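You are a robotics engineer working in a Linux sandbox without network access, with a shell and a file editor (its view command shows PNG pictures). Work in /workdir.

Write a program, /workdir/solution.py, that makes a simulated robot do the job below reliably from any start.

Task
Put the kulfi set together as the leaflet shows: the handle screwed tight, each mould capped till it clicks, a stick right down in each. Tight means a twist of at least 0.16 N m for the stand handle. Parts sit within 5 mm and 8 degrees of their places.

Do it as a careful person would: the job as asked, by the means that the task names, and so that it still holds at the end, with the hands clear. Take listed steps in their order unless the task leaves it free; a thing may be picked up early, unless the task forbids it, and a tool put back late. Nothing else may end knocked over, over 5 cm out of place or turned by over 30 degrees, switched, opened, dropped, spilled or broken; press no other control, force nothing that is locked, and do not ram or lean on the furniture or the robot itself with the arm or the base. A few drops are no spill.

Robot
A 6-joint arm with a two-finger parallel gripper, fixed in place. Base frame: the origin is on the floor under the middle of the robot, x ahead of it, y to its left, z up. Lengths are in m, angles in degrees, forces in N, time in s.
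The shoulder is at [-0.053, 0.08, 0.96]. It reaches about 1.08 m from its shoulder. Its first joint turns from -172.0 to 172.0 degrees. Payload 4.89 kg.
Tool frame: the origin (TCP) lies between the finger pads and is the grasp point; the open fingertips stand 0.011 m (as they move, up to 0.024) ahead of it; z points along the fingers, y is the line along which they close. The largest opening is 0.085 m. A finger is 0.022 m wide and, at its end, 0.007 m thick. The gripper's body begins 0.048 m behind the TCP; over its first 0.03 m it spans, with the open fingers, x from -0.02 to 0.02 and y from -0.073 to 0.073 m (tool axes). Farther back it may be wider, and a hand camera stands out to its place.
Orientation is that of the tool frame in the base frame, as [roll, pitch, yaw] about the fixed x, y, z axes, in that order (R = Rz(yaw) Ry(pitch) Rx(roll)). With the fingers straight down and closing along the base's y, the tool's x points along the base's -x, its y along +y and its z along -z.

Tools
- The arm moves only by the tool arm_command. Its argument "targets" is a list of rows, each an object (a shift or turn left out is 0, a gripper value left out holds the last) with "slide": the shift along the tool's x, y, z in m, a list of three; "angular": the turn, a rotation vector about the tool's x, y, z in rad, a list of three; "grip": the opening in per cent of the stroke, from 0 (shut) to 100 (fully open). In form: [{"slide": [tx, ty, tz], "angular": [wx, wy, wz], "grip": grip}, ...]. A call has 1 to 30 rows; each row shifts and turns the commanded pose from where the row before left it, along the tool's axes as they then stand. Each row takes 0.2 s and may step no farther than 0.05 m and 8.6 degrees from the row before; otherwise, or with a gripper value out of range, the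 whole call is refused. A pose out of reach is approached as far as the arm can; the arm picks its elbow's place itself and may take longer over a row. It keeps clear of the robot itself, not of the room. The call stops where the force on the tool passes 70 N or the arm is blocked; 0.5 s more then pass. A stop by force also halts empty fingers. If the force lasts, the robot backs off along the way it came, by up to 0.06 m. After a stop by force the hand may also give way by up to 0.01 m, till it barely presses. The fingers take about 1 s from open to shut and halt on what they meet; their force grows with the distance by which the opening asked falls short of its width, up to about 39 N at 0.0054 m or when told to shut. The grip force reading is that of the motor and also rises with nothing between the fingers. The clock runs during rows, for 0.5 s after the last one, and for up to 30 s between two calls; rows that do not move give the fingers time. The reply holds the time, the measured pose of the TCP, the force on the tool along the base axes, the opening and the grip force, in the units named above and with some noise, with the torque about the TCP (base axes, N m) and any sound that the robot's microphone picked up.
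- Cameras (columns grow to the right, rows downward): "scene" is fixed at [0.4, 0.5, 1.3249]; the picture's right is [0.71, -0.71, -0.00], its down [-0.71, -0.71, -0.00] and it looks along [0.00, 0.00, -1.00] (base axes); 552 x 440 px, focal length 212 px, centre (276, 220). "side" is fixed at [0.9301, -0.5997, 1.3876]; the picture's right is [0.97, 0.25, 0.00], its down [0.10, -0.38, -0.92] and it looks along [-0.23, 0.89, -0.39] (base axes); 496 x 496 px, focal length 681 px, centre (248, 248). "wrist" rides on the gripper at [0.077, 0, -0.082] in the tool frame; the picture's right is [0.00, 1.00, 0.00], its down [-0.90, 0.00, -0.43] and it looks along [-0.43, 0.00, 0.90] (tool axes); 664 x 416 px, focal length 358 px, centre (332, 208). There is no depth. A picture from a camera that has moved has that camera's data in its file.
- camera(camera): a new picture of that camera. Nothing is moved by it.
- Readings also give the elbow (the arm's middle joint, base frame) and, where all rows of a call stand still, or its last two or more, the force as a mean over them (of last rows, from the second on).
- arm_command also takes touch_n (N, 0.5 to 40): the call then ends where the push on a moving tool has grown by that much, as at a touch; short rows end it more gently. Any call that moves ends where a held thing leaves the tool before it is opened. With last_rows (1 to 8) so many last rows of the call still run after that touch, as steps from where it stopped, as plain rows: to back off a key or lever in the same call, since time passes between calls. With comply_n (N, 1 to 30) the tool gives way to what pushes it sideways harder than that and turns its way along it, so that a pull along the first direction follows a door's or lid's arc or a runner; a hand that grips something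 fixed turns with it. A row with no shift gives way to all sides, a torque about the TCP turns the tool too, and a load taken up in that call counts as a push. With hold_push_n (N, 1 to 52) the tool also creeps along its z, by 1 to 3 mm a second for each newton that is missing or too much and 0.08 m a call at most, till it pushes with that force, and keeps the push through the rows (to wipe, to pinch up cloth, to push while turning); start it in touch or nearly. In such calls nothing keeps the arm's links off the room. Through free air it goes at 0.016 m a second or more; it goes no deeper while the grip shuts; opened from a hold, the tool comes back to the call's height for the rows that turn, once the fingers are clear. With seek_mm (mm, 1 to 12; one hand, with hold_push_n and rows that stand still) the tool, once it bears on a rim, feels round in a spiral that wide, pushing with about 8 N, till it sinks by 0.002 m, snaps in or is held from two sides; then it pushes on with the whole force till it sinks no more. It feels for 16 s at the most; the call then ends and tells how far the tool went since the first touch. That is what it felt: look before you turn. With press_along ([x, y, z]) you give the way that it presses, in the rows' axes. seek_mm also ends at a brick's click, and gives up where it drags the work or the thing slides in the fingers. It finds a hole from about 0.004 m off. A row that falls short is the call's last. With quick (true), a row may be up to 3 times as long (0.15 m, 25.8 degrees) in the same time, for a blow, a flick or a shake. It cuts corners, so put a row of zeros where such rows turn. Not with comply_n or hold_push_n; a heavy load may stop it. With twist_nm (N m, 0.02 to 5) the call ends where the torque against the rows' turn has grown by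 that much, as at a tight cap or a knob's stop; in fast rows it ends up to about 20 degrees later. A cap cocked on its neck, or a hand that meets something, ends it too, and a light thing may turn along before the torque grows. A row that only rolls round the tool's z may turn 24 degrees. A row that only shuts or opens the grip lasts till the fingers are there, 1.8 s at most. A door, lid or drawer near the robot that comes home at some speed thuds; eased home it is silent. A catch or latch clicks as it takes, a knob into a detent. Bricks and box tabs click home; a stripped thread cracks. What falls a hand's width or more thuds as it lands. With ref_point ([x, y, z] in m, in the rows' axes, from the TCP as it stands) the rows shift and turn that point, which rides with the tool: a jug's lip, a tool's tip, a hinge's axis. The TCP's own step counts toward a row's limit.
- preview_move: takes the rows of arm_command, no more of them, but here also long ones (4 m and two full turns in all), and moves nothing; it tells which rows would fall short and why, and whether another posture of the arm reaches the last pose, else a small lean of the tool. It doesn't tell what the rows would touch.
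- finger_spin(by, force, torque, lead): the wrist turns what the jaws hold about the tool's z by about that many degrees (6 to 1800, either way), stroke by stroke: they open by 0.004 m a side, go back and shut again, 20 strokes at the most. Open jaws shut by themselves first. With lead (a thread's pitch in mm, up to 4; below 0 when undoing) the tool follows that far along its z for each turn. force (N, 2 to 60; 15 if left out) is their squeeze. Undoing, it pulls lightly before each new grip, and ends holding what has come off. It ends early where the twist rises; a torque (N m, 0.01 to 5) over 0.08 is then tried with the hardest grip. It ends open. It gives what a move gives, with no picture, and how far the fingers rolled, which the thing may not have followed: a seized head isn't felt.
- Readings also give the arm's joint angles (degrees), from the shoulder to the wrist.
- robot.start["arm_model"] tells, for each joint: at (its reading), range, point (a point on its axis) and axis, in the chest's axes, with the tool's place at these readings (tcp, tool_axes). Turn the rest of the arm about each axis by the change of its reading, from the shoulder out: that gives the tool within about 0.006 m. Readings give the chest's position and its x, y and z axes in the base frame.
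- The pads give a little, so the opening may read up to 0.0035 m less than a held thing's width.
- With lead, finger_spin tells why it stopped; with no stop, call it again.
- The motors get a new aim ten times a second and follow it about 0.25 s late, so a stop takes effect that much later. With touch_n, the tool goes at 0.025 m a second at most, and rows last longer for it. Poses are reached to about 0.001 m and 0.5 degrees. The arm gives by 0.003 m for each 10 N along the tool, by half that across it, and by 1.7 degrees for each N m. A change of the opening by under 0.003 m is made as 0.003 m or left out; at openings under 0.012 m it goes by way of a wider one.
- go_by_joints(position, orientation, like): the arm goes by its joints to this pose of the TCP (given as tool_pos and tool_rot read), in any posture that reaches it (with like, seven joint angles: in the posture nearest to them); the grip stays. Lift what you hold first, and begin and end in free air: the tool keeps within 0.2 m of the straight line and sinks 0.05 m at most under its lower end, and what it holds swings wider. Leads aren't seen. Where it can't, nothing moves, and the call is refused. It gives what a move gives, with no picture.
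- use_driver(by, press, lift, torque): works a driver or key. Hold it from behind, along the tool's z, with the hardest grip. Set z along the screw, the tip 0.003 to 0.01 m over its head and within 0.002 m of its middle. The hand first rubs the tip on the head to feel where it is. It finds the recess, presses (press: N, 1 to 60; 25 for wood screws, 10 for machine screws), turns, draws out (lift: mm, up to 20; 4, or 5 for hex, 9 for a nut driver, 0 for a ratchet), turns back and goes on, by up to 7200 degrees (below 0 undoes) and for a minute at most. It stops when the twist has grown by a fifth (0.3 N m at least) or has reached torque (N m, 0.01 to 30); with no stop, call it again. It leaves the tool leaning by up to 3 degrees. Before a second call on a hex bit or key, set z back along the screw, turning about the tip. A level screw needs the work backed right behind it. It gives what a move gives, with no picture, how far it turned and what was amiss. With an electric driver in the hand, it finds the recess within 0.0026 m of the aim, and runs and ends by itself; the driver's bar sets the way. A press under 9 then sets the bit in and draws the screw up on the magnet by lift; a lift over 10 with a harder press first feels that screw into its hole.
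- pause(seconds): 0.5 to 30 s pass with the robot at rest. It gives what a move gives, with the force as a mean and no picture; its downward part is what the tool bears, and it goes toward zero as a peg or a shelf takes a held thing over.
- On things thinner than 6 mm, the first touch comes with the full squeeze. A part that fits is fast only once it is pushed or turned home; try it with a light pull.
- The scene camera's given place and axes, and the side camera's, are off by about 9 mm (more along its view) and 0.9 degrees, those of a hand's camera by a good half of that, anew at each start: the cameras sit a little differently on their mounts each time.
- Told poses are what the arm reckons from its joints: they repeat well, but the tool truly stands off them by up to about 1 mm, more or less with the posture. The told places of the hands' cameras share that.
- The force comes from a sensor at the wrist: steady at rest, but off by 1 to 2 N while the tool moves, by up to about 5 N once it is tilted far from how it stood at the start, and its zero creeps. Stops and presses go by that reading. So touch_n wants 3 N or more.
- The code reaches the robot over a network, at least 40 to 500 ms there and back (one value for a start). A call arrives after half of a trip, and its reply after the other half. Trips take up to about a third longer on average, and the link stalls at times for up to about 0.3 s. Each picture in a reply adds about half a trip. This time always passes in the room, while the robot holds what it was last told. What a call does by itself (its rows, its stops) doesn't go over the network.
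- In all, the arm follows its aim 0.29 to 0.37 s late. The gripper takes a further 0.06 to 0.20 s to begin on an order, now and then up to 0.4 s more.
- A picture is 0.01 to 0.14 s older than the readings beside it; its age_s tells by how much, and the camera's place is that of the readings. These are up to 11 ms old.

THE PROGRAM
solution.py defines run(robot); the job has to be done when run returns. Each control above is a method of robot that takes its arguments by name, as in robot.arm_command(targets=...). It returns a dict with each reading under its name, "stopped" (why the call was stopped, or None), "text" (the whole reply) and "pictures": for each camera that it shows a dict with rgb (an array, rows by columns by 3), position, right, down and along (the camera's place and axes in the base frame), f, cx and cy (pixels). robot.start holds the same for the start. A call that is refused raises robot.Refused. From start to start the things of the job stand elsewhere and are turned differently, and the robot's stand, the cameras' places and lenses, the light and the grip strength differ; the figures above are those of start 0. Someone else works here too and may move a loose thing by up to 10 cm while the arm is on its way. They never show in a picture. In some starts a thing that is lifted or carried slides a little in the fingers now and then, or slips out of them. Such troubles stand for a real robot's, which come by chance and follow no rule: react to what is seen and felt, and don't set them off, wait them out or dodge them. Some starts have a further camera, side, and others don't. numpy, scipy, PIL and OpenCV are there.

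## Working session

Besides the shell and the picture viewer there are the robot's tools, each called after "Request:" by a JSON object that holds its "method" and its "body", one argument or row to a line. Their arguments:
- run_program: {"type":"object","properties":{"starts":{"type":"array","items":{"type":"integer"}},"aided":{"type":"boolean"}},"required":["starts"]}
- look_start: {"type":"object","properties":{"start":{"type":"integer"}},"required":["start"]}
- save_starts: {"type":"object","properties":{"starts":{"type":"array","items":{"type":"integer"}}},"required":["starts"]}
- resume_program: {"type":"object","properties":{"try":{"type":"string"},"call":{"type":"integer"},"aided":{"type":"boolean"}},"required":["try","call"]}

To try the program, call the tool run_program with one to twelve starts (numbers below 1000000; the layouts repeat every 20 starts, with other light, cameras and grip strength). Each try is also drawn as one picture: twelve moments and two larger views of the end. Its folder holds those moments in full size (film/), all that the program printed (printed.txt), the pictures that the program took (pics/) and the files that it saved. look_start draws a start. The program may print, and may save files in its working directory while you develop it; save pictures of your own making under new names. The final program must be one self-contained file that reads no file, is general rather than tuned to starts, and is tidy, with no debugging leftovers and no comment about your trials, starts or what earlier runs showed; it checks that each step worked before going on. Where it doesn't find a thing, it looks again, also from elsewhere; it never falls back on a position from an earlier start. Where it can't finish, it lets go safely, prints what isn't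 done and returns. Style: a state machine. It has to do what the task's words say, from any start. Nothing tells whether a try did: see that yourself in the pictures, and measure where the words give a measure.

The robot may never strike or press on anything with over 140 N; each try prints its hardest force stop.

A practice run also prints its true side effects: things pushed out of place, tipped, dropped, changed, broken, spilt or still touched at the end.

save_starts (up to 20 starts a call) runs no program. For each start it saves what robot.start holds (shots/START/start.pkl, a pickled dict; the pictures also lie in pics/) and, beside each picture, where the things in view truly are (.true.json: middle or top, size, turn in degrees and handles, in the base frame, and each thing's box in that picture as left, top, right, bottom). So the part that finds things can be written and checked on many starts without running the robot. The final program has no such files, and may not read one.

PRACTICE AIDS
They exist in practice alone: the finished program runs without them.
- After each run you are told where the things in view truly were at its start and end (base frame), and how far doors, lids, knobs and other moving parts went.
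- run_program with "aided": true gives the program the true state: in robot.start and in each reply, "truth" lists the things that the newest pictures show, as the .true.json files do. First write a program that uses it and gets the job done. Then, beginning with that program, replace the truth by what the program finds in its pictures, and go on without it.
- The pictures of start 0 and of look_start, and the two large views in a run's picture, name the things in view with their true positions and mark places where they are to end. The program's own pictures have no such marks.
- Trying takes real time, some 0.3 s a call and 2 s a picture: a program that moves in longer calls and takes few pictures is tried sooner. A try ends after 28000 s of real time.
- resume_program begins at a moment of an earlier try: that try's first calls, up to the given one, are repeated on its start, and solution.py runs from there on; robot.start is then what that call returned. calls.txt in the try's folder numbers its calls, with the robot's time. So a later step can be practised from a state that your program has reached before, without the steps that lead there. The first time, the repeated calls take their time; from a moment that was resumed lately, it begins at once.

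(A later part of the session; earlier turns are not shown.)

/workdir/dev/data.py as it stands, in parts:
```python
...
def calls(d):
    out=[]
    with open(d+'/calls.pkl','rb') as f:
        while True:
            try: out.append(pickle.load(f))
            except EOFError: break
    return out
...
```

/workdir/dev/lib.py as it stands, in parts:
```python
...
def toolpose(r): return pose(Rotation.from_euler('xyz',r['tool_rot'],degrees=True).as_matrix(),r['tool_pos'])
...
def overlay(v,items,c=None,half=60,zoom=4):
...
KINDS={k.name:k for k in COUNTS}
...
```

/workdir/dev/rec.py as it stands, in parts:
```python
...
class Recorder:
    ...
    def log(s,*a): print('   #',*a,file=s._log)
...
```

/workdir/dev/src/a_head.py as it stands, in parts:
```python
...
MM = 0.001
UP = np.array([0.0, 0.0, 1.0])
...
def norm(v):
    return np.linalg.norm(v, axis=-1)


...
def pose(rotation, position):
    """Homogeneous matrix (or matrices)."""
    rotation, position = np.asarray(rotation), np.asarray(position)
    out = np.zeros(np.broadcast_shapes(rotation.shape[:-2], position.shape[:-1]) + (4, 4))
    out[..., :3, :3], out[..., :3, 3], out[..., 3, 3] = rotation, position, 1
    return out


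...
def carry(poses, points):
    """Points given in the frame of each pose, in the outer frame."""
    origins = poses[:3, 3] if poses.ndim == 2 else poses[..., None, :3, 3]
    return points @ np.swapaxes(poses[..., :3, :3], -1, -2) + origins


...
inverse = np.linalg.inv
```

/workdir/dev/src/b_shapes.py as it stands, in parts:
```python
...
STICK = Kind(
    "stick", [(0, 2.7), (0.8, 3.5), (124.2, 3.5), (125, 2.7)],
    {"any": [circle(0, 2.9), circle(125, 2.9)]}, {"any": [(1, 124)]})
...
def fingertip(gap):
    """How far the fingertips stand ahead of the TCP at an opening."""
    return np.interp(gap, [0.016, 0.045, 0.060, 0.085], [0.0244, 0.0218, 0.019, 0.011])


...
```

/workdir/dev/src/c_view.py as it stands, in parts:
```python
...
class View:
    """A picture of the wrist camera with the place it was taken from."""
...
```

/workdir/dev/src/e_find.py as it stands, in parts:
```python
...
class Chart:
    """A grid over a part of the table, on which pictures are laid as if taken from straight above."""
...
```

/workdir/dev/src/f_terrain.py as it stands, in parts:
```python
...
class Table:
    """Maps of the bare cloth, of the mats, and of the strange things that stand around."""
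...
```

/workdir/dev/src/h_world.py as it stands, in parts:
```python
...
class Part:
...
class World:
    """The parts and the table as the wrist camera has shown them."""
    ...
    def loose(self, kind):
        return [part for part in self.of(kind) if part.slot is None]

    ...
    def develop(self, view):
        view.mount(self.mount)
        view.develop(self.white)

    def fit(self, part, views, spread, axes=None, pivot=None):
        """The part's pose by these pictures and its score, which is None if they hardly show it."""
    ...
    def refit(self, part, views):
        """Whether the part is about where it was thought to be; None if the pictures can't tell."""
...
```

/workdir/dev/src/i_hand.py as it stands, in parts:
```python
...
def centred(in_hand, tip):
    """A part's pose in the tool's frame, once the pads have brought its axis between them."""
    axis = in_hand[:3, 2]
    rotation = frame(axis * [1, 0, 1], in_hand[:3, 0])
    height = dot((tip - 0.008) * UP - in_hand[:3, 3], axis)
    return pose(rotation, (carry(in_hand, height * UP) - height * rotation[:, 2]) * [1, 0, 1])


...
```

```bash
cd /workdir/dev; cat src/i_hand.py
```

```text
# ---------------------------------------------------------------- skills

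TOUCH = 5.0         # N that count as a touch
PRESS = 52.0        # N, the hardest push that a push fit is given
PROBES = [MM * radius * heading(direction)      # offsets at which a part is offered to its place
          for radius, step in ((0, 360), (1.4, 60), (2.7, 30)) for direction in np.arange(0.0, 360, step)]


class Hand:
    """Looks, picks up and sets down, and checks each of these."""

    def __init__(self, robot):
        self.robot, self.arm, self.kinematics = robot, Arm(robot), Kinematics(robot.start)
        self.world = World(self.kinematics.base[2] - 0.2)
        self.held = self.origin = None

    def planner(self, *without):
        return Planner(self.kinematics, self.world.terrain(*without))

    def snap(self):
        view = View(self.robot.camera(camera="wrist")["pictures"]["wrist"], self.arm.pose, self.arm.gap)
        if self.world.mount is not None:
            self.world.develop(view)
        return view

    def check_hold(self):
        if self.held and not self.arm.gripping:
            lost, self.held = self.held, None
            self.world.parts.remove(lost)
            raise Setback(f"the {lost.kind.name} slipped out of the fingers")

    def follow(self, path, step=0.04, **options):
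        """Goes along a path on which nothing should be met."""
        arrived = self.arm.follow(path, step, **options)
        self.check_hold()
        if not arrived:
            raise Setback(f"the arm was stopped: {self.arm.stopped}")

    def go(self, tool, gap=None):
        """Takes the hand to a pose through free air, to arrive with the given opening."""
        body = body_of(self.arm.gap, self.held)
        if self.world.table is None:
            legs = [self.kinematics.between(self.arm.aim, tool)]
        else:
            legs = self.planner().route(self.arm.aim, tool, body, body if gap is None else body_of(gap))
        if legs is None:
            raise Setback("no free path was found")
        for leg in legs:
            if leg is legs[-1] and gap is not None and abs(gap - self.arm.gap) > 0.002:
                self.arm.set_gap(gap)
            if not np.allclose(leg[0], leg[-1], atol=1e-4):
                self.follow(leg, 0.04 if len(legs) == 1 or leg is not legs[-1] else 0.03)
        self.arm.settle()

    def feel(self, tools, force=TOUCH):
        """Goes through some poses until the hand touches something; tells whether it did."""
        arrived = self.arm.follow(np.stack([self.arm.aim, *tools]), 0.005, touch_n=force)
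        self.check_hold()
        return not arrived

    def way_out(self, part, tool, gap):
        shift = self.planner(part).way_out(tool, gap)
        return -BACK_OFF * tool[:3, 2] if shift is None else shift

    def withdraw(self, part):
        """Takes the open fingers away from a part."""
        self.arm.move(shifted(self.arm.aim, self.way_out(part, self.arm.aim, self.arm.gap)), 0.02)
        self.arm.settle()

    def views_of(self, target, distance=0.25, rolls=(-70, 0, 70)):
        """Pictures of a place from several sides."""
        views = []
        for roll in sorted(rolls, reverse=bool(self.kinematics.roll(self.arm.aim) > 0)):
            tool = self.planner().vantage(target, distance, roll, body_of(self.arm.gap))
            if tool is not None:
                self.go(tool)
                views.append(self.snap())
        return views

    def look_round(self, target, doubtful=None):
        """Brings what is known about the surroundings of a place up to date."""
        self.world.update(self.views_of(target, 0.3), Chart.around(target[None], 0.22), doubtful)

    def confirm(self, part, views, leeway=0.006):
        """Refits a part, and makes sure that it has not gone or moved far."""
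        expected = part.middle
        if self.world.refit(part, views) is False or norm(part.middle - expected) > leeway:
            raise Setback(f"the {part.kind.name} is not where it was", part)

    def survey(self, rounds):
        """Pictures of the whole table in rows of several postures, wider and other each round."""
        world, kinematics = self.world, self.kinematics

        def row(bearings, radius, height, tilt, roll):
            views = []
            here = bearing(self.arm.aim[:3, 3] - kinematics.base)
            for direction in sorted(bearings, reverse=bool(here > np.mean(bearings))):
                out = heading(direction)
                place = (kinematics.base + radius * out) * [1, 1, 0] + (world.height + height) * UP
                z = out * np.sin(np.radians(tilt)) - UP * np.cos(np.radians(tilt))
                self.go(kinematics.tool_pose(place, z, np.array(roll + 25.0 * (rounds % 2))), 0)
                views.append(self.snap())
            return views

        views = row(workplace(self.robot.start, kinematics, world.height) + np.arange(-54, 55, 18),
                    0.58, 0.36, 0, -12)
        busy = np.array([cv2.Laplacian(view.grey[60:250, 200:460], cv2.CV_32F).std() for view in views])
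        bearings = np.array([bearing(view.tool[:3, 3] - kinematics.base) for view in views])
        LOG("busy", bearings, busy)  # DEV
        bearings = bearings[busy > (0.5 - 0.1 * rounds) * busy.max()]
        low, high = bearings.min(), bearings.max()
        views += row(np.linspace(low + 5, high - 5, 5), 0.7, 0.34, 5, 85 if rounds % 2 else -85)
        views += row(np.linspace(low, high, 6), 0.76, 0.33, 25, 135 if rounds % 2 == 0 else -160)
        if world.mount is None:
            world.mount, world.height = calibrate(views, world.height)
            world.white = white_of(views)
            LOG("calibrated", world.height, world.mount[:3, 3] / MM)  # DEV
            for view in views:
                world.develop(view)
        chart = Chart.around(np.array([view.on_level(view.centre, world.height) for view in views]), 0.28)
        world.update(views, chart)
        world.chart_table(views, chart, kinematics.base)

    def reach_for(self, part, tool, gap):
        """Brings the fingers round a part, the tool's pose being given in the part's frame."""
        out = self.way_out(part, part.pose @ tool, gap)
        self.go(shifted(part.pose @ tool, out), gap)
        self.confirm(part, [self.snap()])
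        grasp = part.pose @ tool
        self.feel([shifted(grasp, 0.8 * out), grasp], 4)
        LOG("reached", part.kind.name, (self.arm.pose - grasp)[:3, 3] / MM)  # DEV
        try:
            if (self.arm.pose - grasp)[2, 3] > (0.003 if part.pose[2, 2] > 0.5 else 0.006):
                raise Setback(f"the fingers met something on the way to the {part.kind.name}", part)
            self.confirm(part, [self.snap()], 0.004)
        except Setback:
            self.withdraw(part)
            raise

    def grasp(self, part, tool, width):
        self.reach_for(part, tool, width + SLACK)
        self.arm.set_gap(0)
        if not (self.arm.gripping and -0.005 < self.arm.gap - width < 0.003):
            self.arm.set_gap(max(width, self.arm.gap) + SLACK)
            self.withdraw(part)
            raise Setback(f"the fingers did not close on the {part.kind.name} as they should", part)

    def pick(self, part, way):
        self.grasp(part, way.tool, way.grip.width)
        self.held, self.origin = part, part.pose
        part.in_hand = inverse(self.arm.pose) @ part.pose
        part.in_hand = centred(part.in_hand, fingertip(self.arm.gap))
        lifts = shifted(self.arm.aim, np.arange(0.02, 0.14, 0.005)[:, None] * UP)
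        clear = self.world.terrain().room(lifts, body_of(self.arm.gap, part)) >= 4
        self.follow(np.stack([self.arm.aim, lifts[np.argmax(clear)]]), 0.015)

    def drag(self, handle, way):
        """Draws the lying handle along by one of its shoulders."""
        self.reach_for(handle, way.tool, 0)
        shift, before = (way.end - handle.pose)[:3, 3], self.arm.pose
        play = 0.014 * unit(shift)
        self.feel([shifted(self.arm.aim, shift + play)], 2.5 * TOUCH)
        handle.pose = shifted(handle.pose, (self.arm.pose - before)[:3, 3] * [1, 1, 0] - play)
        self.arm.move(shifted(self.arm.aim, -play / 2), 0.005)
        self.withdraw(handle)

    def let_go(self):
        part, self.held = self.held, None
        self.arm.set_gap(self.arm.gap + SLACK + MM)
        part.pose, part.in_hand = self.arm.pose @ part.in_hand, None
        self.withdraw(part)

    def aim_at(self, end, lift, support=None):
        """Holds the part over its end pose, and sees how it and its support lie."""
        part = self.held
        tool = end @ inverse(part.in_hand)
        self.go(self.planner().raised(tool, tool[2, 3] + lift))
        view = self.snap()
        self.world.refit_held(part, view)
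        if support:
            self.confirm(support, [view])

    def lower(self, goal, depth, slack):
        """Lowers the held part to a goal by touch, trying again a little aside where it sticks."""
        part = self.held
        tool = self.planner().set_down_pose(part, goal, self.arm.gap)
        if tool is None:
            raise Setback(f"the {part.kind.name} can't be set down as it is held")
        self.go(shifted(tool, (depth + 0.006) * UP))
        for offset in PROBES:
            aside = shifted(tool, offset)
            if offset.any():
                above = shifted(self.arm.aim, 0.003 * UP)
                self.arm.follow(np.stack([self.arm.aim, above, shifted(aside, (above - aside)[2, 3] * UP)]), 0.002)
            for force in (TOUCH, 2.5 * TOUCH):
                touched = self.feel([shifted(aside, -0.008 * UP)], force)
                short = self.arm.pose[2, 3] - tool[2, 3]
                LOG("lowered", part.kind.name, offset / MM, force, touched, (self.arm.pose - tool)[:3, 3] / MM)  # DEV
                if not touched:
                    raise Setback(f"nothing bore the {part.kind.name} where it should rest")
                if short < slack:
                    return
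                if short > depth - 0.002:
                    break
        raise Setback(f"the {part.kind.name} did not go down into its place")

    def press(self, done):
        """Pushes down harder and harder until it is done; tells whether it got done."""
        start, idle = self.arm.aim, self.arm.force[2]
        for depth in np.arange(0.006, 0.055, 0.005):
            if done() or self.arm.force[2] - idle > PRESS - 6:
                break
            self.arm.move(shifted(start, -depth * UP), 0.005)
        self.arm.move(shifted(start, -0.001 * UP), 0.01)
        return done()

    def put_back(self):
        """Returns the held part to where it was taken from, or sets it down as near as can be."""
        part = self.held
        self.arm.move(shifted(self.arm.aim, 0.01 * UP), 0.01)
        try:
            self.aim_at(self.origin, 0.05)
            self.lower(self.origin, 0.035, 0.04)
        except Setback:
            if self.held:
                self.arm.move(shifted(self.arm.aim, -0.3 * UP), 0.005, touch_n=TOUCH)
        if self.held:
            self.let_go()


def centred(in_hand, tip):
    """A part's pose in the tool's frame, once the pads have brought its axis between them."""
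    axis = in_hand[:3, 2]
    rotation = frame(axis * [1, 0, 1], in_hand[:3, 0])
    height = dot((tip - 0.008) * UP - in_hand[:3, 3], axis)
    return pose(rotation, (carry(in_hand, height * UP) - height * rotation[:, 2]) * [1, 0, 1])


def workplace(start, kinematics, height):
    """The bearing at which the scene camera shows the green caps, or else the tool's own."""
    view = View(start["pictures"]["scene"], None, None)
    green = tint((view.rgb / white_of([view])).astype(np.float32), "green") > 0.5
    pixels = np.argwhere(cv2.morphologyEx(np.uint8(green), cv2.MORPH_OPEN, np.ones((2, 2))))[:, ::-1]
    places = view.on_level(pixels, height)
    places = places[(abs(kinematics.radius(places) - 0.75) < 0.35) & (places[:, 0] > -0.2)]
    return np.median(bearing((places if len(places) > 30 else np.array(start["tool_pos"])) - kinematics.base))
```

```bash
cd /workdir/dev; cat src/j_job.py rec.py lib.py
```

```text
# ---------------------------------------------------------------- the job

State = enum.Enum("State", "SURVEY DRAW_IN PLATE HANDLE TIGHTEN MOULD CAP CLICK STICK CHECK RECOVER END")
EASY_REACH = 0.86       # how far from the base the stand may be for the hand to work on it upright
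TWIST = 0.25            # N m for the handle
LEAD = 1.25             # mm, the pitch of its thread
PATIENCE = 8            # setbacks in a row after which the job is given up


class Job:
    """The state machine. Each state does one step and names the next state."""

    def __init__(self, robot):
        self.hand = Hand(robot)
        self.world, self.arm, self.kinematics = self.hand.world, self.hand.arm, self.hand.kinematics
        self.surveys = self.setbacks = self.furthest = 0
        self.tried = collections.Counter()      # grips and widths used since the last step that worked
        self.doubtful = None                    # the part that the last setback was about
        self.checked = False
        self.steps = {
            State.SURVEY: self.survey, State.DRAW_IN: self.draw_in, State.TIGHTEN: self.tighten,
            State.CLICK: self.click, State.CHECK: self.check, State.RECOVER: self.recover,
            **{State[kind.name.upper()]: functools.partial(self.mount, kind) for kind in SEATS}}

    def run(self):
        state = State.SURVEY
        while state is not State.END and self.setbacks < PATIENCE:
            state = self.hand.robot.checkpoint(self, state); LOG("STATE", state.name)  # DEV
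            try:
                self.steps[state]()
                state = self.next_state()
            except (Setback, self.hand.robot.Refused) as trouble:
                print(f"{state.name.lower()}: {trouble}")
                LOG("SETBACK", trouble)  # DEV
                self.setbacks += 1
                self.doubtful = getattr(trouble, "doubtful", None)
                state = State.RECOVER
            progress = sum(1 + part.fast for part in self.world.parts if part.slot is not None)
            if progress > self.furthest:
                self.furthest, self.setbacks = progress, 0
                self.tried.clear()
        self.finish()

    def undone(self):
        """The steps that are still to be done, in the leaflet's order."""
        world = self.world
        for kind in SEATS:
            seated = [part for part in world.of(kind) if part.slot is not None]
            if kind is CAP and not all(part.fast for part in seated):
                yield State.CLICK
            if len(seated) < COUNTS[kind]:
                yield State[kind.name.upper()]
            if kind is HANDLE and not any(part.fast for part in seated):
                yield State.TIGHTEN

    def next_state(self):
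        if not self.world.anchor:
            return State.SURVEY
        state = next(self.undone(), State.END if self.checked else State.CHECK)
        kind = next((kind for kind in SEATS if kind.name == state.name.lower()), None)
        if kind and not self.world.loose(kind):
            return State.SURVEY
        if kind and self.kinematics.radius(self.world.anchor.middle) > EASY_REACH + 0.01:
            return State.DRAW_IN
        return state

    def survey(self):
        self.setbacks += 2 * (self.surveys > 0)
        self.surveys += 1
        self.hand.survey(self.surveys - 1)
        self.study_stand()

    def study_stand(self):
        """The hexagon on the stand's post only shows from close by."""
        stand = self.world.anchor
        if stand and stand.kind is STAND:
            self.hand.confirm(stand, self.hand.views_of(stand.middle + 0.02 * UP, 0.17, (-80, 0, 80)))

    def recover(self):
        """Empties the hand and looks at the place of the trouble; a doubtful loose part is sought anew."""
        world, hand, doubtful = self.world, self.hand, self.doubtful
        place = doubtful.middle if doubtful else self.arm.pose[:3, 3] * [1, 1, 0] + world.height * UP
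        if hand.held:
            hand.put_back()
        if doubtful in world.parts and doubtful.slot is None:
            world.parts.remove(doubtful)
        if world.table:
            hand.look_round(place, doubtful)
            if world.anchor and norm(world.anchor.middle - place) < 0.2:
                self.study_stand()

    def draw_in(self):
        """Slides the stand nearer, by the topmost part that is fixed to it."""
        world, hand = self.world, self.hand
        top = world.seated(HANDLE) or world.anchor
        shift = (EASY_REACH - self.kinematics.radius(top.middle)) * self.kinematics.outward(top.middle)
        ways = hand.planner(top).transfers(top.kind, top.pose, [(shifted(top.pose, shift), 0, 0)])
        way = min(ways, key=lambda way: way.cost, default=None)
        if way is None:
            raise Setback("the stand is out of reach", top)
        hand.grasp(top, way.tool, way.grip.width)
        before = self.arm.pose
        self.arm.move(shifted(self.arm.aim, shift), 0.006)
        self.arm.set_gap(way.grip.width + SLACK)
        world.put(world.anchor, shifted(world.anchor.pose, (self.arm.pose - before)[:3, 3] * [1, 1, 0]))
        hand.withdraw(top)
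        hand.confirm(world.anchor, hand.views_of(world.anchor.middle, 0.18, (-80, 0, 80)), 0.01)

    def doubt(self, way):
        """A way's cost, raised if its like has been tried in vain."""
        return way.cost + self.tried[way.grip] + self.tried[way.grip.width]

    def detours(self, planner, part, goals):
        """Ways to first bring a part somewhere else, where it can be gripped better."""
        kind = part.kind
        spots = planner.terrain.free_spots(lambda at: abs(self.kinematics.radius(at) - 0.7) < 0.13)
        stages = [rest.pose(spot, float(direction)) for spot in spots for rest in RESTS
                  if rest.kind is kind and rest.stage
                  for direction in range(0, 360, 45 if rest.lying else 360)]
        drawn = [shifted(part.pose, sign * length * unit(part.pose[:3, 2] * [1, 1, 0]))
                 for length in (0.02, 0.04, 0.06, 0.08) for sign in (1, -1)
                 if kind is HANDLE and rest_of(kind, part.pose).lying]
        if not stages:
            return
        onward = planner.onward_costs(kind, stages + drawn, goals)
        yield from planner.transfers(kind, part.pose, [(*end, None) for end in zip(stages, onward)])
        if drawn:
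            yield from planner.drags(part.pose, list(zip(drawn, np.minimum(onward[len(stages):], 30))))

    def choose(self, part):
        """The best way to take a part into the set, or to a free spot for a better grip; or None."""
        world, kind, planner = self.world, part.kind, self.hand.planner(part)
        goals = [(world.goal(kind, slot), slot) for slot in world.open_slots(kind)]
        far_first = 40 * (part.pose[2, 2] > 0.9)
        farthest = max(self.kinematics.radius(goal[:3, 3]) for goal, _ in goals)
        ends = [(goal, min(2, far_first * (farthest - self.kinematics.radius(goal[:3, 3]))), slot)
                for goal, slot in goals]
        ways = list(planner.transfers(kind, part.pose, ends))
        if min(map(self.doubt, ways), default=np.inf) > 7:
            ways += self.detours(planner, part, [goal for goal, _ in goals])
        for way in sorted(ways, key=self.doubt):
            if all(planner.way_out(place @ way.tool, way.grip.width + SLACK) is not None
                   for place in (part.pose, way.end)):
                return way
        return None

    def mount(self, kind):
        """Takes one part of a kind into the set; those that lie go first, then the nearest."""
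        world, hand, seat = self.world, self.hand, SEATS[kind]
        self.checked = False
        parts = sorted(world.loose(kind), key=lambda part: (
            part.pose[2, 2] > 0.9, norm(part.middle - world.anchor.middle)))
        for part in parts:
            if part.pose[2, 2] < 0.995:
                hand.confirm(part, hand.views_of(part.middle, 0.22, (-60, 60)), 0.015)
            way = self.choose(part)
            if way:
                break
        else:
            raise Setback(f"no grip on the {kind.name} was found", parts[0])
        LOG("way", kind.name, part.middle, "cost", way.cost, "slot", way.slot, "width", way.grip.width, "pitch", angle(way.tool[:3, 2], -UP), "tilts", [angle((p @ way.tool)[:3, 2], -UP) for p in (part.pose, way.end)])  # DEV
        self.tried.update([way.grip, way.grip.width])
        if not way.grip.width:
            hand.drag(part, way)
            return
        hand.pick(part, way)
        if way.slot is None:
            hand.aim_at(way.end, 0.03)
            hand.lower(way.end, 0.004, 0.006)
            hand.let_go()
            return
        hand.aim_at(way.end, seat.depth + seat.hover, world.support(kind, way.slot))
        self.arm.heard = ""
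        goal = world.goal(kind, way.slot)
        hand.lower(goal, seat.depth, seat.slack)
        if kind is CAP:
            part.fast = hand.press(self.clicked)
        hand.let_go()
        part.pose, part.slot = aligned(kind, part.pose, goal), way.slot
        if not world.refit(part, [hand.snap()]):
            hand.confirm(part, hand.views_of(part.middle))

    def clicked(self):
        return any(sound in self.arm.heard for sound in ("snap", "click"))

    def from_above(self, part, height, gap, tilts=(0, 10, 20)):
        """The tool's pose, in a part's frame, with the fingertips on its axis at a height."""
        grips = []
        for tilt in tilts:
            rotation = turn([0, 1, 0], np.array(180.0 - tilt))
            grips.append(Grip(pose(rotation, height * UP - fingertip(gap) * rotation[:, 2]), gap, 0))
        costs = self.hand.planner(part).site_costs(part.kind, part.pose[None], grips, 0.05)[0]
        if not np.isfinite(costs.min()):
            raise Setback(f"the {part.kind.name} can't be reached from above", part)
        k, spin = np.unravel_index(costs.argmin(), costs.shape)
        return SPINS[spin] @ grips[k].tool

    def tighten(self):
        """Screws the handle down until the twist rises, and sees that it has sunk."""
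        world, hand, handle = self.world, self.hand, self.world.seated(HANDLE)
        hand.reach_for(handle, self.from_above(handle, 0.079, HANDLE.width, (0,)), HANDLE.width + SLACK)
        for _ in range(4):
            self.arm.spin(720, force=15, torque=TWIST, lead=LEAD)
            if self.arm.stopped:
                break
        tight = "torque" in (self.arm.stopped or "")
        hand.withdraw(handle)
        views = hand.views_of(handle.middle, 0.2, (-70, 70))
        hand.confirm(world.anchor, views)
        handle.pose = shifted(world.goal(HANDLE, 0), -THREAD / 2 * UP)
        hand.confirm(handle, views)
        sunk = (world.goal(HANDLE, 0) - handle.pose)[2, 3]
        LOG("sunk", sunk, tight)  # DEV
        if not tight or sunk < THREAD / 2:
            raise Setback("the handle did not screw down tight", handle)
        handle.fast = True

    def push_home(self, part, done):
        """Presses on the top of a part with the shut fingertips."""
        self.hand.reach_for(part, self.from_above(part, part.kind.length + 0.008, 0), 0)
        self.arm.heard = ""
        pressed = self.hand.feel([shifted(self.arm.aim, -0.02 * UP)]) and self.hand.press(done)
        self.hand.withdraw(part)
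        return pressed

    def click(self):
        cap = next(part for part in self.world.of(CAP) if part.slot is not None and not part.fast)
        if not self.push_home(cap, self.clicked):
            print("a cap was pressed with full force, but no click was heard")
        cap.fast = True

    def check(self):
        """Looks the finished set over."""
        world = self.world
        views = self.hand.views_of(world.anchor.middle + 0.06 * UP, 0.28)
        for part in [world.anchor] + world.of(CAP) + world.of(STICK):
            self.hand.confirm(part, views)
        self.checked = True

    def finish(self):
        """Lets go, takes the hand clear and tells what is not done."""
        try:
            if self.hand.held:
                self.hand.put_back()
            here = self.arm.aim[:3, 3]
            place = (self.kinematics.base + 0.55 * self.kinematics.outward(here)) * [1, 1, 0]
            self.hand.go(self.kinematics.tool_pose(place + (self.world.height + 0.33) * UP, -UP, np.array(0.0)))
        except (Setback, self.hand.robot.Refused) as trouble:
            print(f"while taking the hand clear: {trouble}")
        undone = [state.name.lower() for state in self.undone()]
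        print("Not done: " + ", ".join(undone) if undone else "The kulfi set is put together.")


def run(robot):
    robot = Recorder(robot); globals()["LOG"] = robot.log; np.set_printoptions(suppress=True, precision=3, linewidth=250, legacy="1.25")  # DEV
    Job(robot).run()


# ======== DEV ONLY: recording proxy
import pickle as _pickle, time as _time, traceback as _tb
class Recorder:
    def __init__(s, robot):
        s._r=robot; s.start=robot.start; s.Refused=robot.Refused; s._n=0; s._last=robot.start; s.tag=''
        s._log=open('log.txt','w',buffering=1); s._pk=open('calls.pkl','wb')
        _pickle.dump(('start',{},{k:v for k,v in robot.start.items() if k!='pictures'},''),s._pk)
    def log(s,*a): print('   #',*a,file=s._log)
    def __getattr__(s,name):
        f=getattr(s._r,name)
        def call(**kw):
            r=f(**kw); s._n+=1
            d={k:v for k,v in r.items() if k not in('text','pictures')}
            if name=='camera':
                p=dict(list(r['pictures'].values())[0]); p['rgb']=cv2.imencode('.webp',p['rgb'],[cv2.IMWRITE_WEBP_QUALITY,101])[1]; d['picture']=p
                print(s._n,'camera',s.tag,file=s._log)
            elif 'tool_pos' in r:
                s._last=r
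                o={k:v for k,v in kw.items() if k!='targets'}
                print(s._n,name[:11],len(kw.get('targets',[])),o or '',r['tool_pos'],'j6',r['joint angles'][6],'F',r['wrist_force'],'Mz',r['moment'][2],'g',r['finger_gap'],r['grasp_force'],'t',r['time'],(r['stopped'] or '')[:110],r.get('heard',''),file=s._log)
            _pickle.dump((name,kw,d,s.tag),s._pk); s._pk.flush()
            return r
        return call

    def checkpoint(s, job, state):
        import os, zlib
        W=job.world; K={k.name:k for k in COUNTS}
        if s._n==0 and s.start['time']>1 and os.path.exists('/workdir/dev/resume.txt'):
            d=_pickle.loads(zlib.decompress(open(open('/workdir/dev/resume.txt').read().strip(),'rb').read()))
            W.parts=[Part(K[n],*rest) for n,*rest in d['parts']]; W.mount,W.white,W.height,W.block=d['misc']
            W.table=Table.__new__(Table); W.table.__dict__=d['table']; c=Chart.__new__(Chart); c.__dict__=d['table']['chart']; W.table.chart=c
            job.arm.aim,job.arm.grip=d['arm']; job.surveys=1
            job.hand.held=next((p for p in W.parts if p.in_hand is not None),None); job.hand.origin=d['origin']
            job.doubtful=W.parts[d['doubtful']] if d['doubtful'] is not None else None
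            return State[d['state']]
        if W.table is not None:
            d=dict(parts=[(p.kind.name,p.pose,p.slot,p.fast,p.in_hand) for p in W.parts],misc=(W.mount,W.white,W.height,W.block),table=W.table.__dict__|{'chart':W.table.chart.__dict__},
                   arm=(job.arm.aim,job.arm.grip),state=state.name,origin=job.hand.origin,doubtful=W.parts.index(job.doubtful) if job.doubtful in W.parts else None)
            open(f'state{s._n}.z','wb').write(zlib.compress(_pickle.dumps(d),1))
        return state
import sys,glob,pickle,time,os
from data import *
for f in sorted(glob.glob('/workdir/dev/src/*.py')): exec(compile(open(f).read(),f,'exec'))
def rundir(s): return sorted(glob.glob(f'/workdir/runs/*_start{s}'))[-1] if not isinstance(s,str) else '/workdir/runs/'+s
def toolpose(r): return pose(Rotation.from_euler('xyz',r['tool_rot'],degrees=True).as_matrix(),r['tool_pos'])
def load(s,recal=False):
    d=rundir(s); C=calls(d); P=pics(d,C); V=[]
    for p in P:
        v=View(p,toolpose(p['arm']),p['arm']['finger_gap']); v.tag=p['tag']; v.n=p['n']; v.truth=p['truth']; V.append(v)
    f=d+'/cal.pkl'
    if recal or not os.path.exists(f): pickle.dump(calibrate(V,0.76),open(f,'wb'))
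    M,h=pickle.load(open(f,'rb'))
    W=white_of([v for v in V if v.tag.startswith('survey')])
    for v in V: v.mount(M); v.develop(W)
    T={}
    for v in V:
        for t in v.truth or []:
            L=T.setdefault(t['name'],[])
            if not any(np.linalg.norm(np.array(t['centre'])-o['centre'])<0.015 for o in L): L.append(t)
    return V,h,T,M,C[0][2]
def patch(v,c,half,s=4,ex=None,ey=None):
    "picture resampled on a plane through c; s px per mm"
    a=(np.arange(int(2*half*s))+.5)/s-half
    if ex is None: ex,ey=np.array([1.,0,0]),np.array([0,1.,0])
    X=np.asarray(c)+MM*(a[None,:,None]*ex-a[:,None,None]*ey)
    return cv2.remap(v.rgb,v.project(X).astype(np.float32),None,cv2.INTER_CUBIC)

def overlay(v,items,c=None,half=60,zoom=4):
    "crop round c with model edges drawn"
    uv=v.project(np.asarray(c)); hp=half*MM*v.focal/norm(v.eye-c); n=int(half*2*zoom); k=n/(2*hp)
    A=np.array([[k,0,n/2-k*uv[0]],[0,k,n/2-k*uv[1]]]); im=cv2.warpAffine(v.rgb,A,(n,n),flags=cv2.INTER_CUBIC)
    for kind,P in items:
        for cue,p,t in kind.edges(carry(inverse(P),v.eye[None])[0]):
            p=carry(P,p); p=p[v.sees(p)]
            for q in v.project(p)@A[:,:2].T+A[:,2]: cv2.circle(im,(int(q[0]*16),int(q[1]*16)),14,(255,0,255) if cue=='any' else (0,255,255),-1,cv2.LINE_AA,4)
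    return im
def mid(kind,P): return carry(P,kind.middle[None])[0]
NAMES={'stand':'kulfi stand','plate':'mould plate','handle':'stand handle','mould':'kulfi mould','cap':'mould cap','stick':'bamboo stick'}
import builtins
builtins.LOG=lambda *a:None
np.set_printoptions(suppress=True,linewidth=250,precision=3)
KINDS={k.name:k for k in COUNTS}
def world_of(s):
    parts,tb,block,h=pickle.load(open(f'/workdir/v/w{s}.pkl','rb')); W=World(h); W.block=block
    W.parts=[Part(KINDS[n],P,sl) for n,P,sl in parts]
    W.table=Table.__new__(Table); W.table.__dict__=tb; c=Chart.__new__(Chart); c.__dict__=tb['chart']; W.table.chart=c
    return W,Kinematics(pickle.load(open(f'/workdir/shots/{s%20}/start.pkl','rb')))
def run_views(d,recal=False):
    d=sorted(glob.glob(f'/workdir/runs/{d}*'))[0]; C=calls(d); V=[]
    for p in pics(d,C):
        v=View(p,toolpose(p['arm']),p['arm']['finger_gap']); v.n=p['n']; v.truth=p['truth']; v.arm=p['arm']; V.append(v)
    f=d+'/cal.pkl'
    if recal or not os.path.exists(f): pickle.dump(calibrate(V[:18],0.76),open(f,'wb'))
    M,h=pickle.load(open(f,'rb')); W=white_of(V[:18])
    for v in V: v.mount(M); v.develop(W)
    return {v.n:v for v in V},h,C
```

```bash
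cd /workdir/runs; ls; grep -n "held stick" 015_start134/log.txt | head -20; cat /workdir/dev/slides.py; cat /workdir/dev/tr.py; for r in 015_start138 015_start134 014_start140 014_start125; do [ -d $r ] && grep -E "held handle|refit plate 0 1|lowered handle|way handle" $r/log.txt | cut -c1-170 | head -14; echo; done
```

```text
002_start0
003_start0
004_start0
005_start0
006_start4
007_start4
008_start13
008_start8
009_start100
009_start101
009_start102
009_start103
009_start104
009_start105
009_start106
009_start107
009_start108
009_start109
010_start110
010_start111
010_start112
010_start113
010_start114
010_start115
010_start116
010_start117
010_start118
010_start119
011_start120
012_start122
013_start125
013_start128
013_start133
013_start140
014_start140
015_start131
015_start134
015_start136
015_start138
015_start148
015_start153
016_start134
478:   # held stick 0.7267535509349792 0.6906296615853497 [-0.264 -0.06   0.403] [-0.044 -0.005 -0.   ]
503:   # held stick 0.7504906594552653 0.6024875565375408 [ 0.444 -0.214  0.453] [-0.272  0.105  0.009]
528:   # held stick 0.7034522618093862 0.7337212382822104 [ 0.028 -0.11   0.373] [-0.18  -0.098 -0.002]
553:   # held stick 0.6712268816153396 0.6756709744239708 [ 0.103 -0.645 -0.217] [-0.14  -0.091 -0.047]
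578:   # held stick 0.7306449114743969 0.6602722720837444 [ 0.154 -0.007  0.057] [-0.048  0.085 -0.001]
602:   # held stick 0.631849994594227 0.6558262807565647 [6.105 0.508 0.059] [-2.517  1.412 -0.114]
659:   # held stick 0.10823784643161338 0.11783266506003238 [ 1.481  0.254 -0.847] [-0.917  0.532 -0.088]
from lib import *
for d in sorted(sum((glob.glob(f'/workdir/runs/{a}*') for a in sys.argv[1:]),[])):
    C=calls(d); ref=None; out=[]
    for n,(name,kw,r,tag) in enumerate(C):
        if name!='arm_command' or not r.get('truth'): continue
        if kw['targets'][-1].get('grip')!=0: ref=None; continue
        P=toolpose(r)
        if ref is None:
            if r['finger_gap']<0.003 or 'touch_n' in kw: continue
            T=[t for t in r['truth']]
            w={7:'stick',16:'cap',41:'mould',31:'plate',27:'handle',10:'handle',21:'handle',48:'cap'}; nm=w[min(w,key=lambda k:abs(k-r['finger_gap']*1000))]
            T=[t for t in T if t['name'].endswith(nm)]
            if not T: ref=False; continue
            t=min(T,key=lambda t:norm(np.array(t['centre'])-carry(P,UP*.05)))
            ref=(nm,carry(inverse(P),np.array(t['centre']))) if norm(np.array(t['centre'])-P[:3,3])<.1 else False; continue
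        if not ref or 'touch_n' in kw:
            ref=False; continue
        T=[t for t in r['truth'] if t['name'].endswith(ref[0])]
        if not T: continue
        t=min(T,key=lambda t:norm(np.array(t['centre'])-carry(P,ref[1]))); q=carry(inverse(P),np.array(t['centre']))
        if norm(q-ref[1])>0.0017: out.append(f"{n}:{ref[0]}{np.round((q-ref[1])*1000).astype(int)}t{t.get('tilt')}"); ref=(ref[0],q)
    print(d[14:],*out)
"truth of the named thing nearest to the tool over a call range: tr.py run a b name[,name]"
from lib import *
d=glob.glob(f'/workdir/runs/{sys.argv[1]}*')[0]; C=calls(d); a,b=int(sys.argv[2]),int(sys.argv[3]); names=sys.argv[4].split(',')
p=None
for n in range(0,b+1):
    name,kw,r,tag=C[n]; p=r.get('tool_pos',p)
    if n<a: continue
    out=[]
    for x in names:
        T=[t for t in r.get('truth') or [] if t['name'].endswith(x)]
        if T: t=min(T,key=lambda t:norm(np.array(t['centre'])-p+[0,0,.05])); out.append(f"{x} {t['centre']} t{t.get('tilt')}")
    print(n,name[:3],*[str(r.get(k,'')).replace(' ','') for k in('tool_pos','wrist_force','finger_gap','grasp_force')],*out)
   # refit plate 0 18 0.034737419148290746 [6.056 5.19  1.46 ] [ 0.026 -0.04  -0.835]
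   # refit plate 0 1 0.6559740480057867 [ 0.064 -0.09  -0.111] [ 0.001  0.094 -0.222]
   # way handle [0.31  0.735 0.78 ] cost 8.964931515012198 slot None width 0.0 pitch 80.00000000000001 tilts [19.4169497957505, 19.4169497957505]
   # way handle [0.277 0.786 0.779] cost 3.3422710472163395 slot 0 width 0.0096 pitch 70.00000000000001 tilts [18.21265784000258, 70.00000000000001]
   # way handle [0.282 0.781 0.779] cost 3.4146698317386592 slot 0 width 0.0096 pitch 70.00000000000001 tilts [19.036792085573662, 70.00000000000001]
   # held handle 0.5141080250936901 0.5118398147430092 [-0.016  0.198 -0.526] [ 0.381  0.062 -0.122]
   # refit plate 0 1 0.7064542803730317 [0.933 0.74  1.476] [ 0.142  0.045 -0.052]
   # lowered handle [0. 0. 0.] 5.0 True [-0.056  0.152  6.739]
   # lowered handle [1.4 0.  0. ] 5.0 True [ 2.044 -0.048  6.039]
   # lowered handle [0.7   1.212 0.   ] 5.0 True [0.144 0.652 7.039]
   # lowered handle [-0.7    1.212  0.   ] 5.0 True [-0.656  2.152  7.839]
   # lowered handle [-1.4  0.   0. ] 5.0 True [-1.056 -0.248  8.039]
   # lowered handle [-0.7   -1.212  0.   ] 5.0 True [-1.256 -1.048  8.239]
   # lowered handle [ 0.7   -1.212  0.   ] 5.0 True [ 1.044 -1.648  7.339]

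   # refit plate 0 18 0.028797477952971665 [ 1.283  0.477 -0.858] [ 0.036  0.137 41.813]
   # refit plate 0 1 0.6141730470253522 [ 0.027  0.188 -0.423] [-0.025  0.055 -0.062]
   # way handle [0.292 0.818 0.781] cost 6.888198649289874 slot 0 width 0.0096 pitch 75.0 tilts [26.25808662807026, 75.0]
   # held handle 0.4904543516222601 0.5016839615864181 [-1.369 -0.177  0.659] [-0.09   0.058  0.002]
   # refit plate 0 1 0.6589382568078562 [0.797 0.943 0.541] [ 0.136 -0.024 -0.24 ]
   # lowered handle [0. 0. 0.] 5.0 True [0.006 0.494 8.058]
   # lowered handle [1.4 0.  0. ] 5.0 True [ 1.906 -0.206  8.058]
   # lowered handle [0.7   1.212 0.   ] 5.0 True [-0.194 -0.006  0.258]
   # refit plate 0 1 0.6606777774718138 [ 0.221 -0.319 -0.215] [0.031 0.035 0.05 ]
   # refit plate 0 1 0.6291396033581653 [-0.18   0.117 -0.018] [ 0.024 -0.006 -0.153]
   # refit plate 0 1 0.6399362060314492 [ 0.21  -0.235 -0.043] [ 0.042 -0.057  0.027]
   # refit plate 0 1 0.6253998956049278 [-0.242  0.745  0.015] [-0.045  0.019  0.067]
   # refit plate 0 1 0.5711529663799915 [ 0.344 -0.316  0.087] [-0.068 -0.002  0.01 ]
   # refit plate 0 1 0.5619471768041069 [-0.201 -0.007 -0.056] [0.002 0.007 0.122]


grep: 014_start140/log.txt: No such file or directory
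```

```bash
cd /workdir/runs; ls 015_start134 | tr '\n' ' '; sed -n 586,625p 015_start134/log.txt | cut -c1-210; cat /workdir/dev/ed.py; df -h /workdir | tail -1
```

```text
calls.pkl calls.txt film film.png log.txt pics printed.txt solution.py state105.z state121.z state136.z state152.z state168.z state184.z state201.z state221.z state239.z state257.z state276.z state296.z state314.z state330.z state346.z state362.z state378.z state394.z state434.z state450.z state453.z state46.z state462.z state475.z state483.z state494.z state501.z state514.z state521.z state534.z state543.z state556.z state563.z state63.z state90.z    # refit stick 4 1 0.6530068784824744 [ 0.381 -0.398  0.   ] [ 0.002  0.005 -0.   ]
   # STATE STICK
   # way stick [0.199 0.707 0.83 ] cost 0.8000811676196298 slot 5 width 0.007 pitch 0.0 tilts [0.21181542650671575, 0.0]
395 arm_command 6  [0.1987, 0.7074, 0.9429] j6 2.3 F [0.0, 0.1, -0.8] Mz 0.0 g 0.0167 0.0 t 703.5  
396 arm_command 2  [0.1987, 0.7075, 0.9408] j6 2.4 F [0.4, 0.5, -0.9] Mz -0.01 g 0.0167 0.0 t 704.5  
397 camera 
   # refit stick None 1 0.5889648476282355 [ 0.01   0.384 -0.006] [ 0.068 -0.103  0.   ]
398 arm_command 11 {'touch_n': 4} [0.1988, 0.7076, 0.8962] j6 2.4 F [0.8, 0.2, -0.8] Mz 0.01 g 0.0167 0.1 t 707.6  
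   # reached stick [0.127 0.313 0.43 ]
399 camera 
   # refit stick None 1 0.5590875611814431 [-0.452 -0.642 -0.016] [-0.41   0.263 -0.   ]
400 arm_command 1  [0.1987, 0.7076, 0.8963] j6 2.4 F [0.4, 0.2, -0.6] Mz 0.01 g 0.0068 28.8 t 709.1  
401 arm_command 4  [0.1987, 0.7069, 0.9311] j6 2.4 F [0.1, -0.2, -1.3] Mz -0.02 g 0.0068 29.2 t 710.6  
402 arm_command 3  [0.1986, 0.7072, 0.9997] j6 2.4 F [0.3, -0.2, -1.4] Mz -0.02 g 0.0068 29.0 t 712.0  
403 arm_command 8  [0.3862, 0.5655, 0.9993] j6 1.6 F [-0.4, -0.2, -0.6] Mz -0.01 g 0.0068 28.9 t 714.3  
404 camera 
   # held stick 0.631849994594227 0.6558262807565647 [6.105 0.508 0.059] [-2.517  1.412 -0.114]
   # refit cap 5 1 0.5583074807363353 [-0.056  0.23   0.014] [-0.005 -0.042  0.   ]
405 arm_command 2  [0.3853, 0.5656, 0.9909] j6 1.6 F [-0.4, 0.1, -0.8] Mz -0.01 g 0.0068 29.1 t 715.7  
406 arm_command 21 {'touch_n': 5.0} [0.3853, 0.5657, 0.9845] j6 1.6 F [0.3, 0.1, 0.3] Mz 0.0 g 0.0068 29.7 t 717.0 stopped in row 4: the force on the tool changed by as much as was asked; the commanded pose now
   # lowered stick [0. 0. 0.] 5.0 True [ 0.094  0.551 85.366]
407 arm_command 4  [0.386, 0.5651, 0.9872] j6 1.7 F [-0.2, 0.0, -1.4] Mz -0.01 g 0.0068 29.1 t 718.5  
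408 arm_command 21 {'touch_n': 5.0} [0.3871, 0.5645, 0.9845] j6 1.6 F [0.3, 0.8, -0.4] Mz -0.01 g 0.0068 28.8 t 719.6 stopped in row 3: the force on the tool changed by as much as was asked; the commanded pose 
   # lowered stick [1.4 0.  0. ] 5.0 True [ 1.894 -0.649 85.366]
409 arm_command 4  [0.3847, 0.5663, 0.9873] j6 1.9 F [0.7, -0.1, -0.4] Mz -0.02 g 0.0068 28.7 t 721.1  
410 arm_command 21 {'touch_n': 5.0} [0.385, 0.5664, 0.9842] j6 1.9 F [0.5, -0.1, -0.1] Mz -0.01 g 0.0068 29.2 t 722.2 stopped in row 3: the force on the tool changed by as much as was asked; the commanded pose 
   # lowered stick [0.7   1.212 0.   ] 5.0 True [-0.206  1.251 85.066]
411 arm_command 3  [0.3849, 0.5665, 0.9874] j6 1.7 F [0.4, 0.4, -1.5] Mz -0.01 g 0.0068 28.6 t 723.5  
412 arm_command 21 {'touch_n': 5.0} [0.3853, 0.5668, 0.9842] j6 1.7 F [0.1, -0.2, -0.2] Mz 0.0 g 0.0068 29.3 t 724.6 stopped in row 3: the force on the tool changed by as much as was asked; the commanded pose n
   # lowered stick [-0.7    1.212  0.   ] 5.0 True [ 0.094  1.651 85.066]
413 arm_command 4  [0.3834, 0.5646, 0.9872] j6 1.7 F [0.4, 0.2, -1.6] Mz -0.02 g 0.0068 29.3 t 726.1  
414 arm_command 21 {'touch_n': 5.0} [0.3835, 0.5648, 0.9841] j6 1.7 F [0.0, 0.8, 0.0] Mz -0.01 g 0.0068 28.8 t 727.2 stopped in row 3: the force on the tool changed by as much as was asked; the commanded pose n
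   # lowered stick [-1.4  0.   0. ] 5.0 True [-1.706 -0.349 84.966]
415 arm_command 4  [0.3843, 0.5641, 0.9868] j6 2.3 F [0.0, 0.6, -0.8] Mz -0.03 g 0.0068 29.4 t 728.7  
416 arm_command 21 {'touch_n': 5.0} [0.3841, 0.5641, 0.9841] j6 2.3 F [0.2, 0.6, -0.2] Mz 0.0 g 0.0068 29.2 t 729.8 stopped in row 3: the force on the tool changed by as much as was asked; the commanded pose no
   # lowered stick [-0.7   -1.212  0.   ] 5.0 True [-1.106 -1.049 84.966]
417 arm_command 4  [0.3864, 0.5638, 0.9866] j6 1.6 F [-0.8, 0.1, -1.0] Mz -0.03 g 0.0068 29.2 t 731.3  
418 arm_command 21 {'touch_n': 5.0} [0.3865, 0.564, 0.973] j6 1.6 F [0.3, 0.1, -0.6] Mz 0.0 g 0.0068 29.2 t 732.9 stopped in row 5: the force on the tool changed by as much as was asked; the commanded pose now 
   # lowered stick [ 0.7   -1.212  0.   ] 5.0 True [ 1.294 -1.149 73.866]
419 arm_command 18 {'touch_n': 12.5} [0.3863, 0.5635, 0.9723] j6 1.5 F [0.4, 0.0, -0.6] Mz 0.0 g 0.0068 29.7 t 734.1 stopped in row 3: the force on the tool changed by as much as was asked; the commanded pose n
class Ed:
    def __init__(s,name):
        import glob; s.p=glob.glob(f'/workdir/dev/src/*{name}.py')[0]; s.t=open(s.p).read()
    def rep(s,a,b,n=1):
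        assert s.t.count(a)>=1 and (n is None or s.t.count(a)==n),(s.p,s.t.count(a),a[:70]); s.t=s.t.replace(a,b); return s
    def cut(s,a,b,new):
        i=s.t.index(a); j=s.t.index(b,i+1) if b else len(s.t); s.t=s.t[:i]+new+s.t[j:]; return s
    def __enter__(s): return s
    def __exit__(s,e,*a):
        if e is None: open(s.p,'w').write(s.t)
/dev/vda        252G  3.2G   79G   4% /
```

```bash
cd /workdir/dev; export OMP_NUM_THREADS=1 OPENBLAS_NUM_THREADS=1
cat >> lib.py <<'E'

def state_of(run,n):
    import zlib
    d=sorted(glob.glob(f'/workdir/runs/{run}*'))[0]
    k=max(k for k in (int(os.path.basename(f)[5:-2]) for f in glob.glob(d+'/state*.z')) if k<=n)
    s=pickle.loads(zlib.decompress(open(f'{d}/state{k}.z','rb').read()))
    W=World(0); W.parts=[Part(KINDS[n],*rest) for n,*rest in s['parts']]; W.mount,W.white,W.height,W.block=s['misc']
    W.table=Table.__new__(Table); W.table.__dict__=s['table']; c=Chart.__new__(Chart); c.__dict__=s['table']['chart']; W.table.chart=c
    return W
def view_of(run,n,W,_c={}):
    d=sorted(glob.glob(f'/workdir/runs/{run}*'))[0]
    if d not in _c: _c.clear(); _c[d]=calls(d)
    C=_c[d]; p=dict(C[n][2]['picture']); p['rgb']=cv2.imdecode(p['rgb'],cv2.IMREAD_COLOR)
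    r=next(C[k][2] for k in range(n,-1,-1) if 'tool_pos' in C[k][2])
    v=View(p,toolpose(r),r['finger_gap']); W.develop(v); v.n=n; v.C=C; return v
E
cat > t30.py <<'E'
from lib import *
import re
ims=[]
for run in ['015_start134','015_start131']:
  L=open(f'/workdir/runs/{run}/log.txt').read().split('\n')
  for i,l in enumerate(L):
    if 'held stick' in l:
        n=int(L[i-1].split()[0])
        if n>410 and '134' in run: continue
        W=state_of(run,n); v=view_of(run,n,W); C=v.C
        g=max(k for k in range(n) if C[k][0]=='arm_command' and len(C[k][1]['targets'])==1 and 'slide' not in C[k][1]['targets'][0] and C[k][1]['targets'][0]['grip']==0)
        T=toolpose(C[g][2]); part=min(W.loose(STICK),key=lambda p:norm(p.middle-T[:3,3]))
        for k in (g-3,g-1): W.refit(part,[view_of(run,k,W)])
        part.in_hand=centred(inverse(T)@part.pose,fingertip(.007)); part.pose=v.tool@part.in_hand
        pads=carry(inverse(part.in_hand),(fingertip(v.gap)-.008)*UP); out=[]
        for sp in ((.3,.3,1.5,.2,.3,.1),(.3,.3,2,.3,1,.1),(1.5,.4,1.5,.5,2,1.5),(3,.4,5,1,8,4)):
            P,s=W.fit(part,[v],sp,v.tool[:3,:3],pads); out.append(f"{s:.2f} {np.round((inverse(v.tool)@P-part.in_hand)[:3,3]/MM,1)}")
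        print(run,n,*out)
        if n==404: ims.append(overlay(v,[(STICK,part.pose)],part.pose[:3,3],30,8)); ims.append(overlay(v,[],part.pose[:3,3],30,8))
cv2.imwrite('/workdir/v/s.png',np.hstack(ims)[...,::-1])
E
python t30.py
```

```text
015_start134 325 0.72 [-0.1 -0.   0. ] 0.72 [-0.1 -0.1  0. ] 0.73 [-0.3 -0.1  0.4] 0.69 [ 4.9 -0.   3.3]
015_start134 341 0.74 [ 0.1 -0.2  0.3] 0.75 [ 0.4 -0.2  0.3] 0.75 [ 0.4 -0.2  0.5] 0.60 [ 9.5 -0.1  3.6]
015_start134 357 0.69 [ 0.  -0.1  0. ] 0.70 [ 0.1 -0.1  0. ] 0.70 [ 0.  -0.1  0.4] 0.73 [-0.7 -0.1  2.2]
015_start134 373 0.67 [ 0.1 -0.6 -0.3] 0.68 [ 0.1 -0.6 -0.3] 0.67 [ 0.1 -0.6 -0.2] 0.68 [ 1.3 -0.7 -3.8]
015_start134 389 0.73 [ 0.1 -0.   0. ] 0.73 [ 0.1 -0.   0.1] 0.73 [ 0.2 -0.   0.1] 0.66 [5.4 0.1 1.4]
015_start134 404 0.63 [-0.1  0.3 -0. ] 0.64 [-0.7  0.4  1.3] 0.63 [6.1 0.5 0.1] 0.66 [5.7 0.6 1.9]
015_start131 325 0.76 [0.1 0.3 0.5] 0.77 [-0.2  0.4  1.7] 0.76 [-0.   0.3  1. ] 0.71 [4.8 0.4 3.9]
015_start131 341 0.74 [0.1 0.1 1.8] 0.76 [0.7 0.1 2. ] 0.74 [1.  0.2 1.2] 0.77 [0.6 0.2 3. ]
015_start131 356 0.76 [0.1 0.6 0.3] 0.76 [0.6 0.7 0.3] 0.77 [0.6 0.7 0.5] 0.79 [0.1 0.8 2.2]
015_start131 371 0.70 [-0.1  0.3  1.3] 0.71 [-0.5  0.4  1.3] 0.72 [-0.4  0.4  0.6] 0.63 [6.4 0.7 1. ]
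015_start131 387 0.67 [ 0.3 -0.   1.6] 0.70 [ 0.7 -0.   1.8] 0.70 [ 1.2 -0.   0.8] 0.62 [9.6 0.1 2. ]
015_start131 402 0.67 [-0.   0.3  1.2] 0.66 [ 0.4  0.4 -0.4] 0.66 [ 0.4  0.4 -0.1] 0.68 [0.1 0.4 0.9]
```

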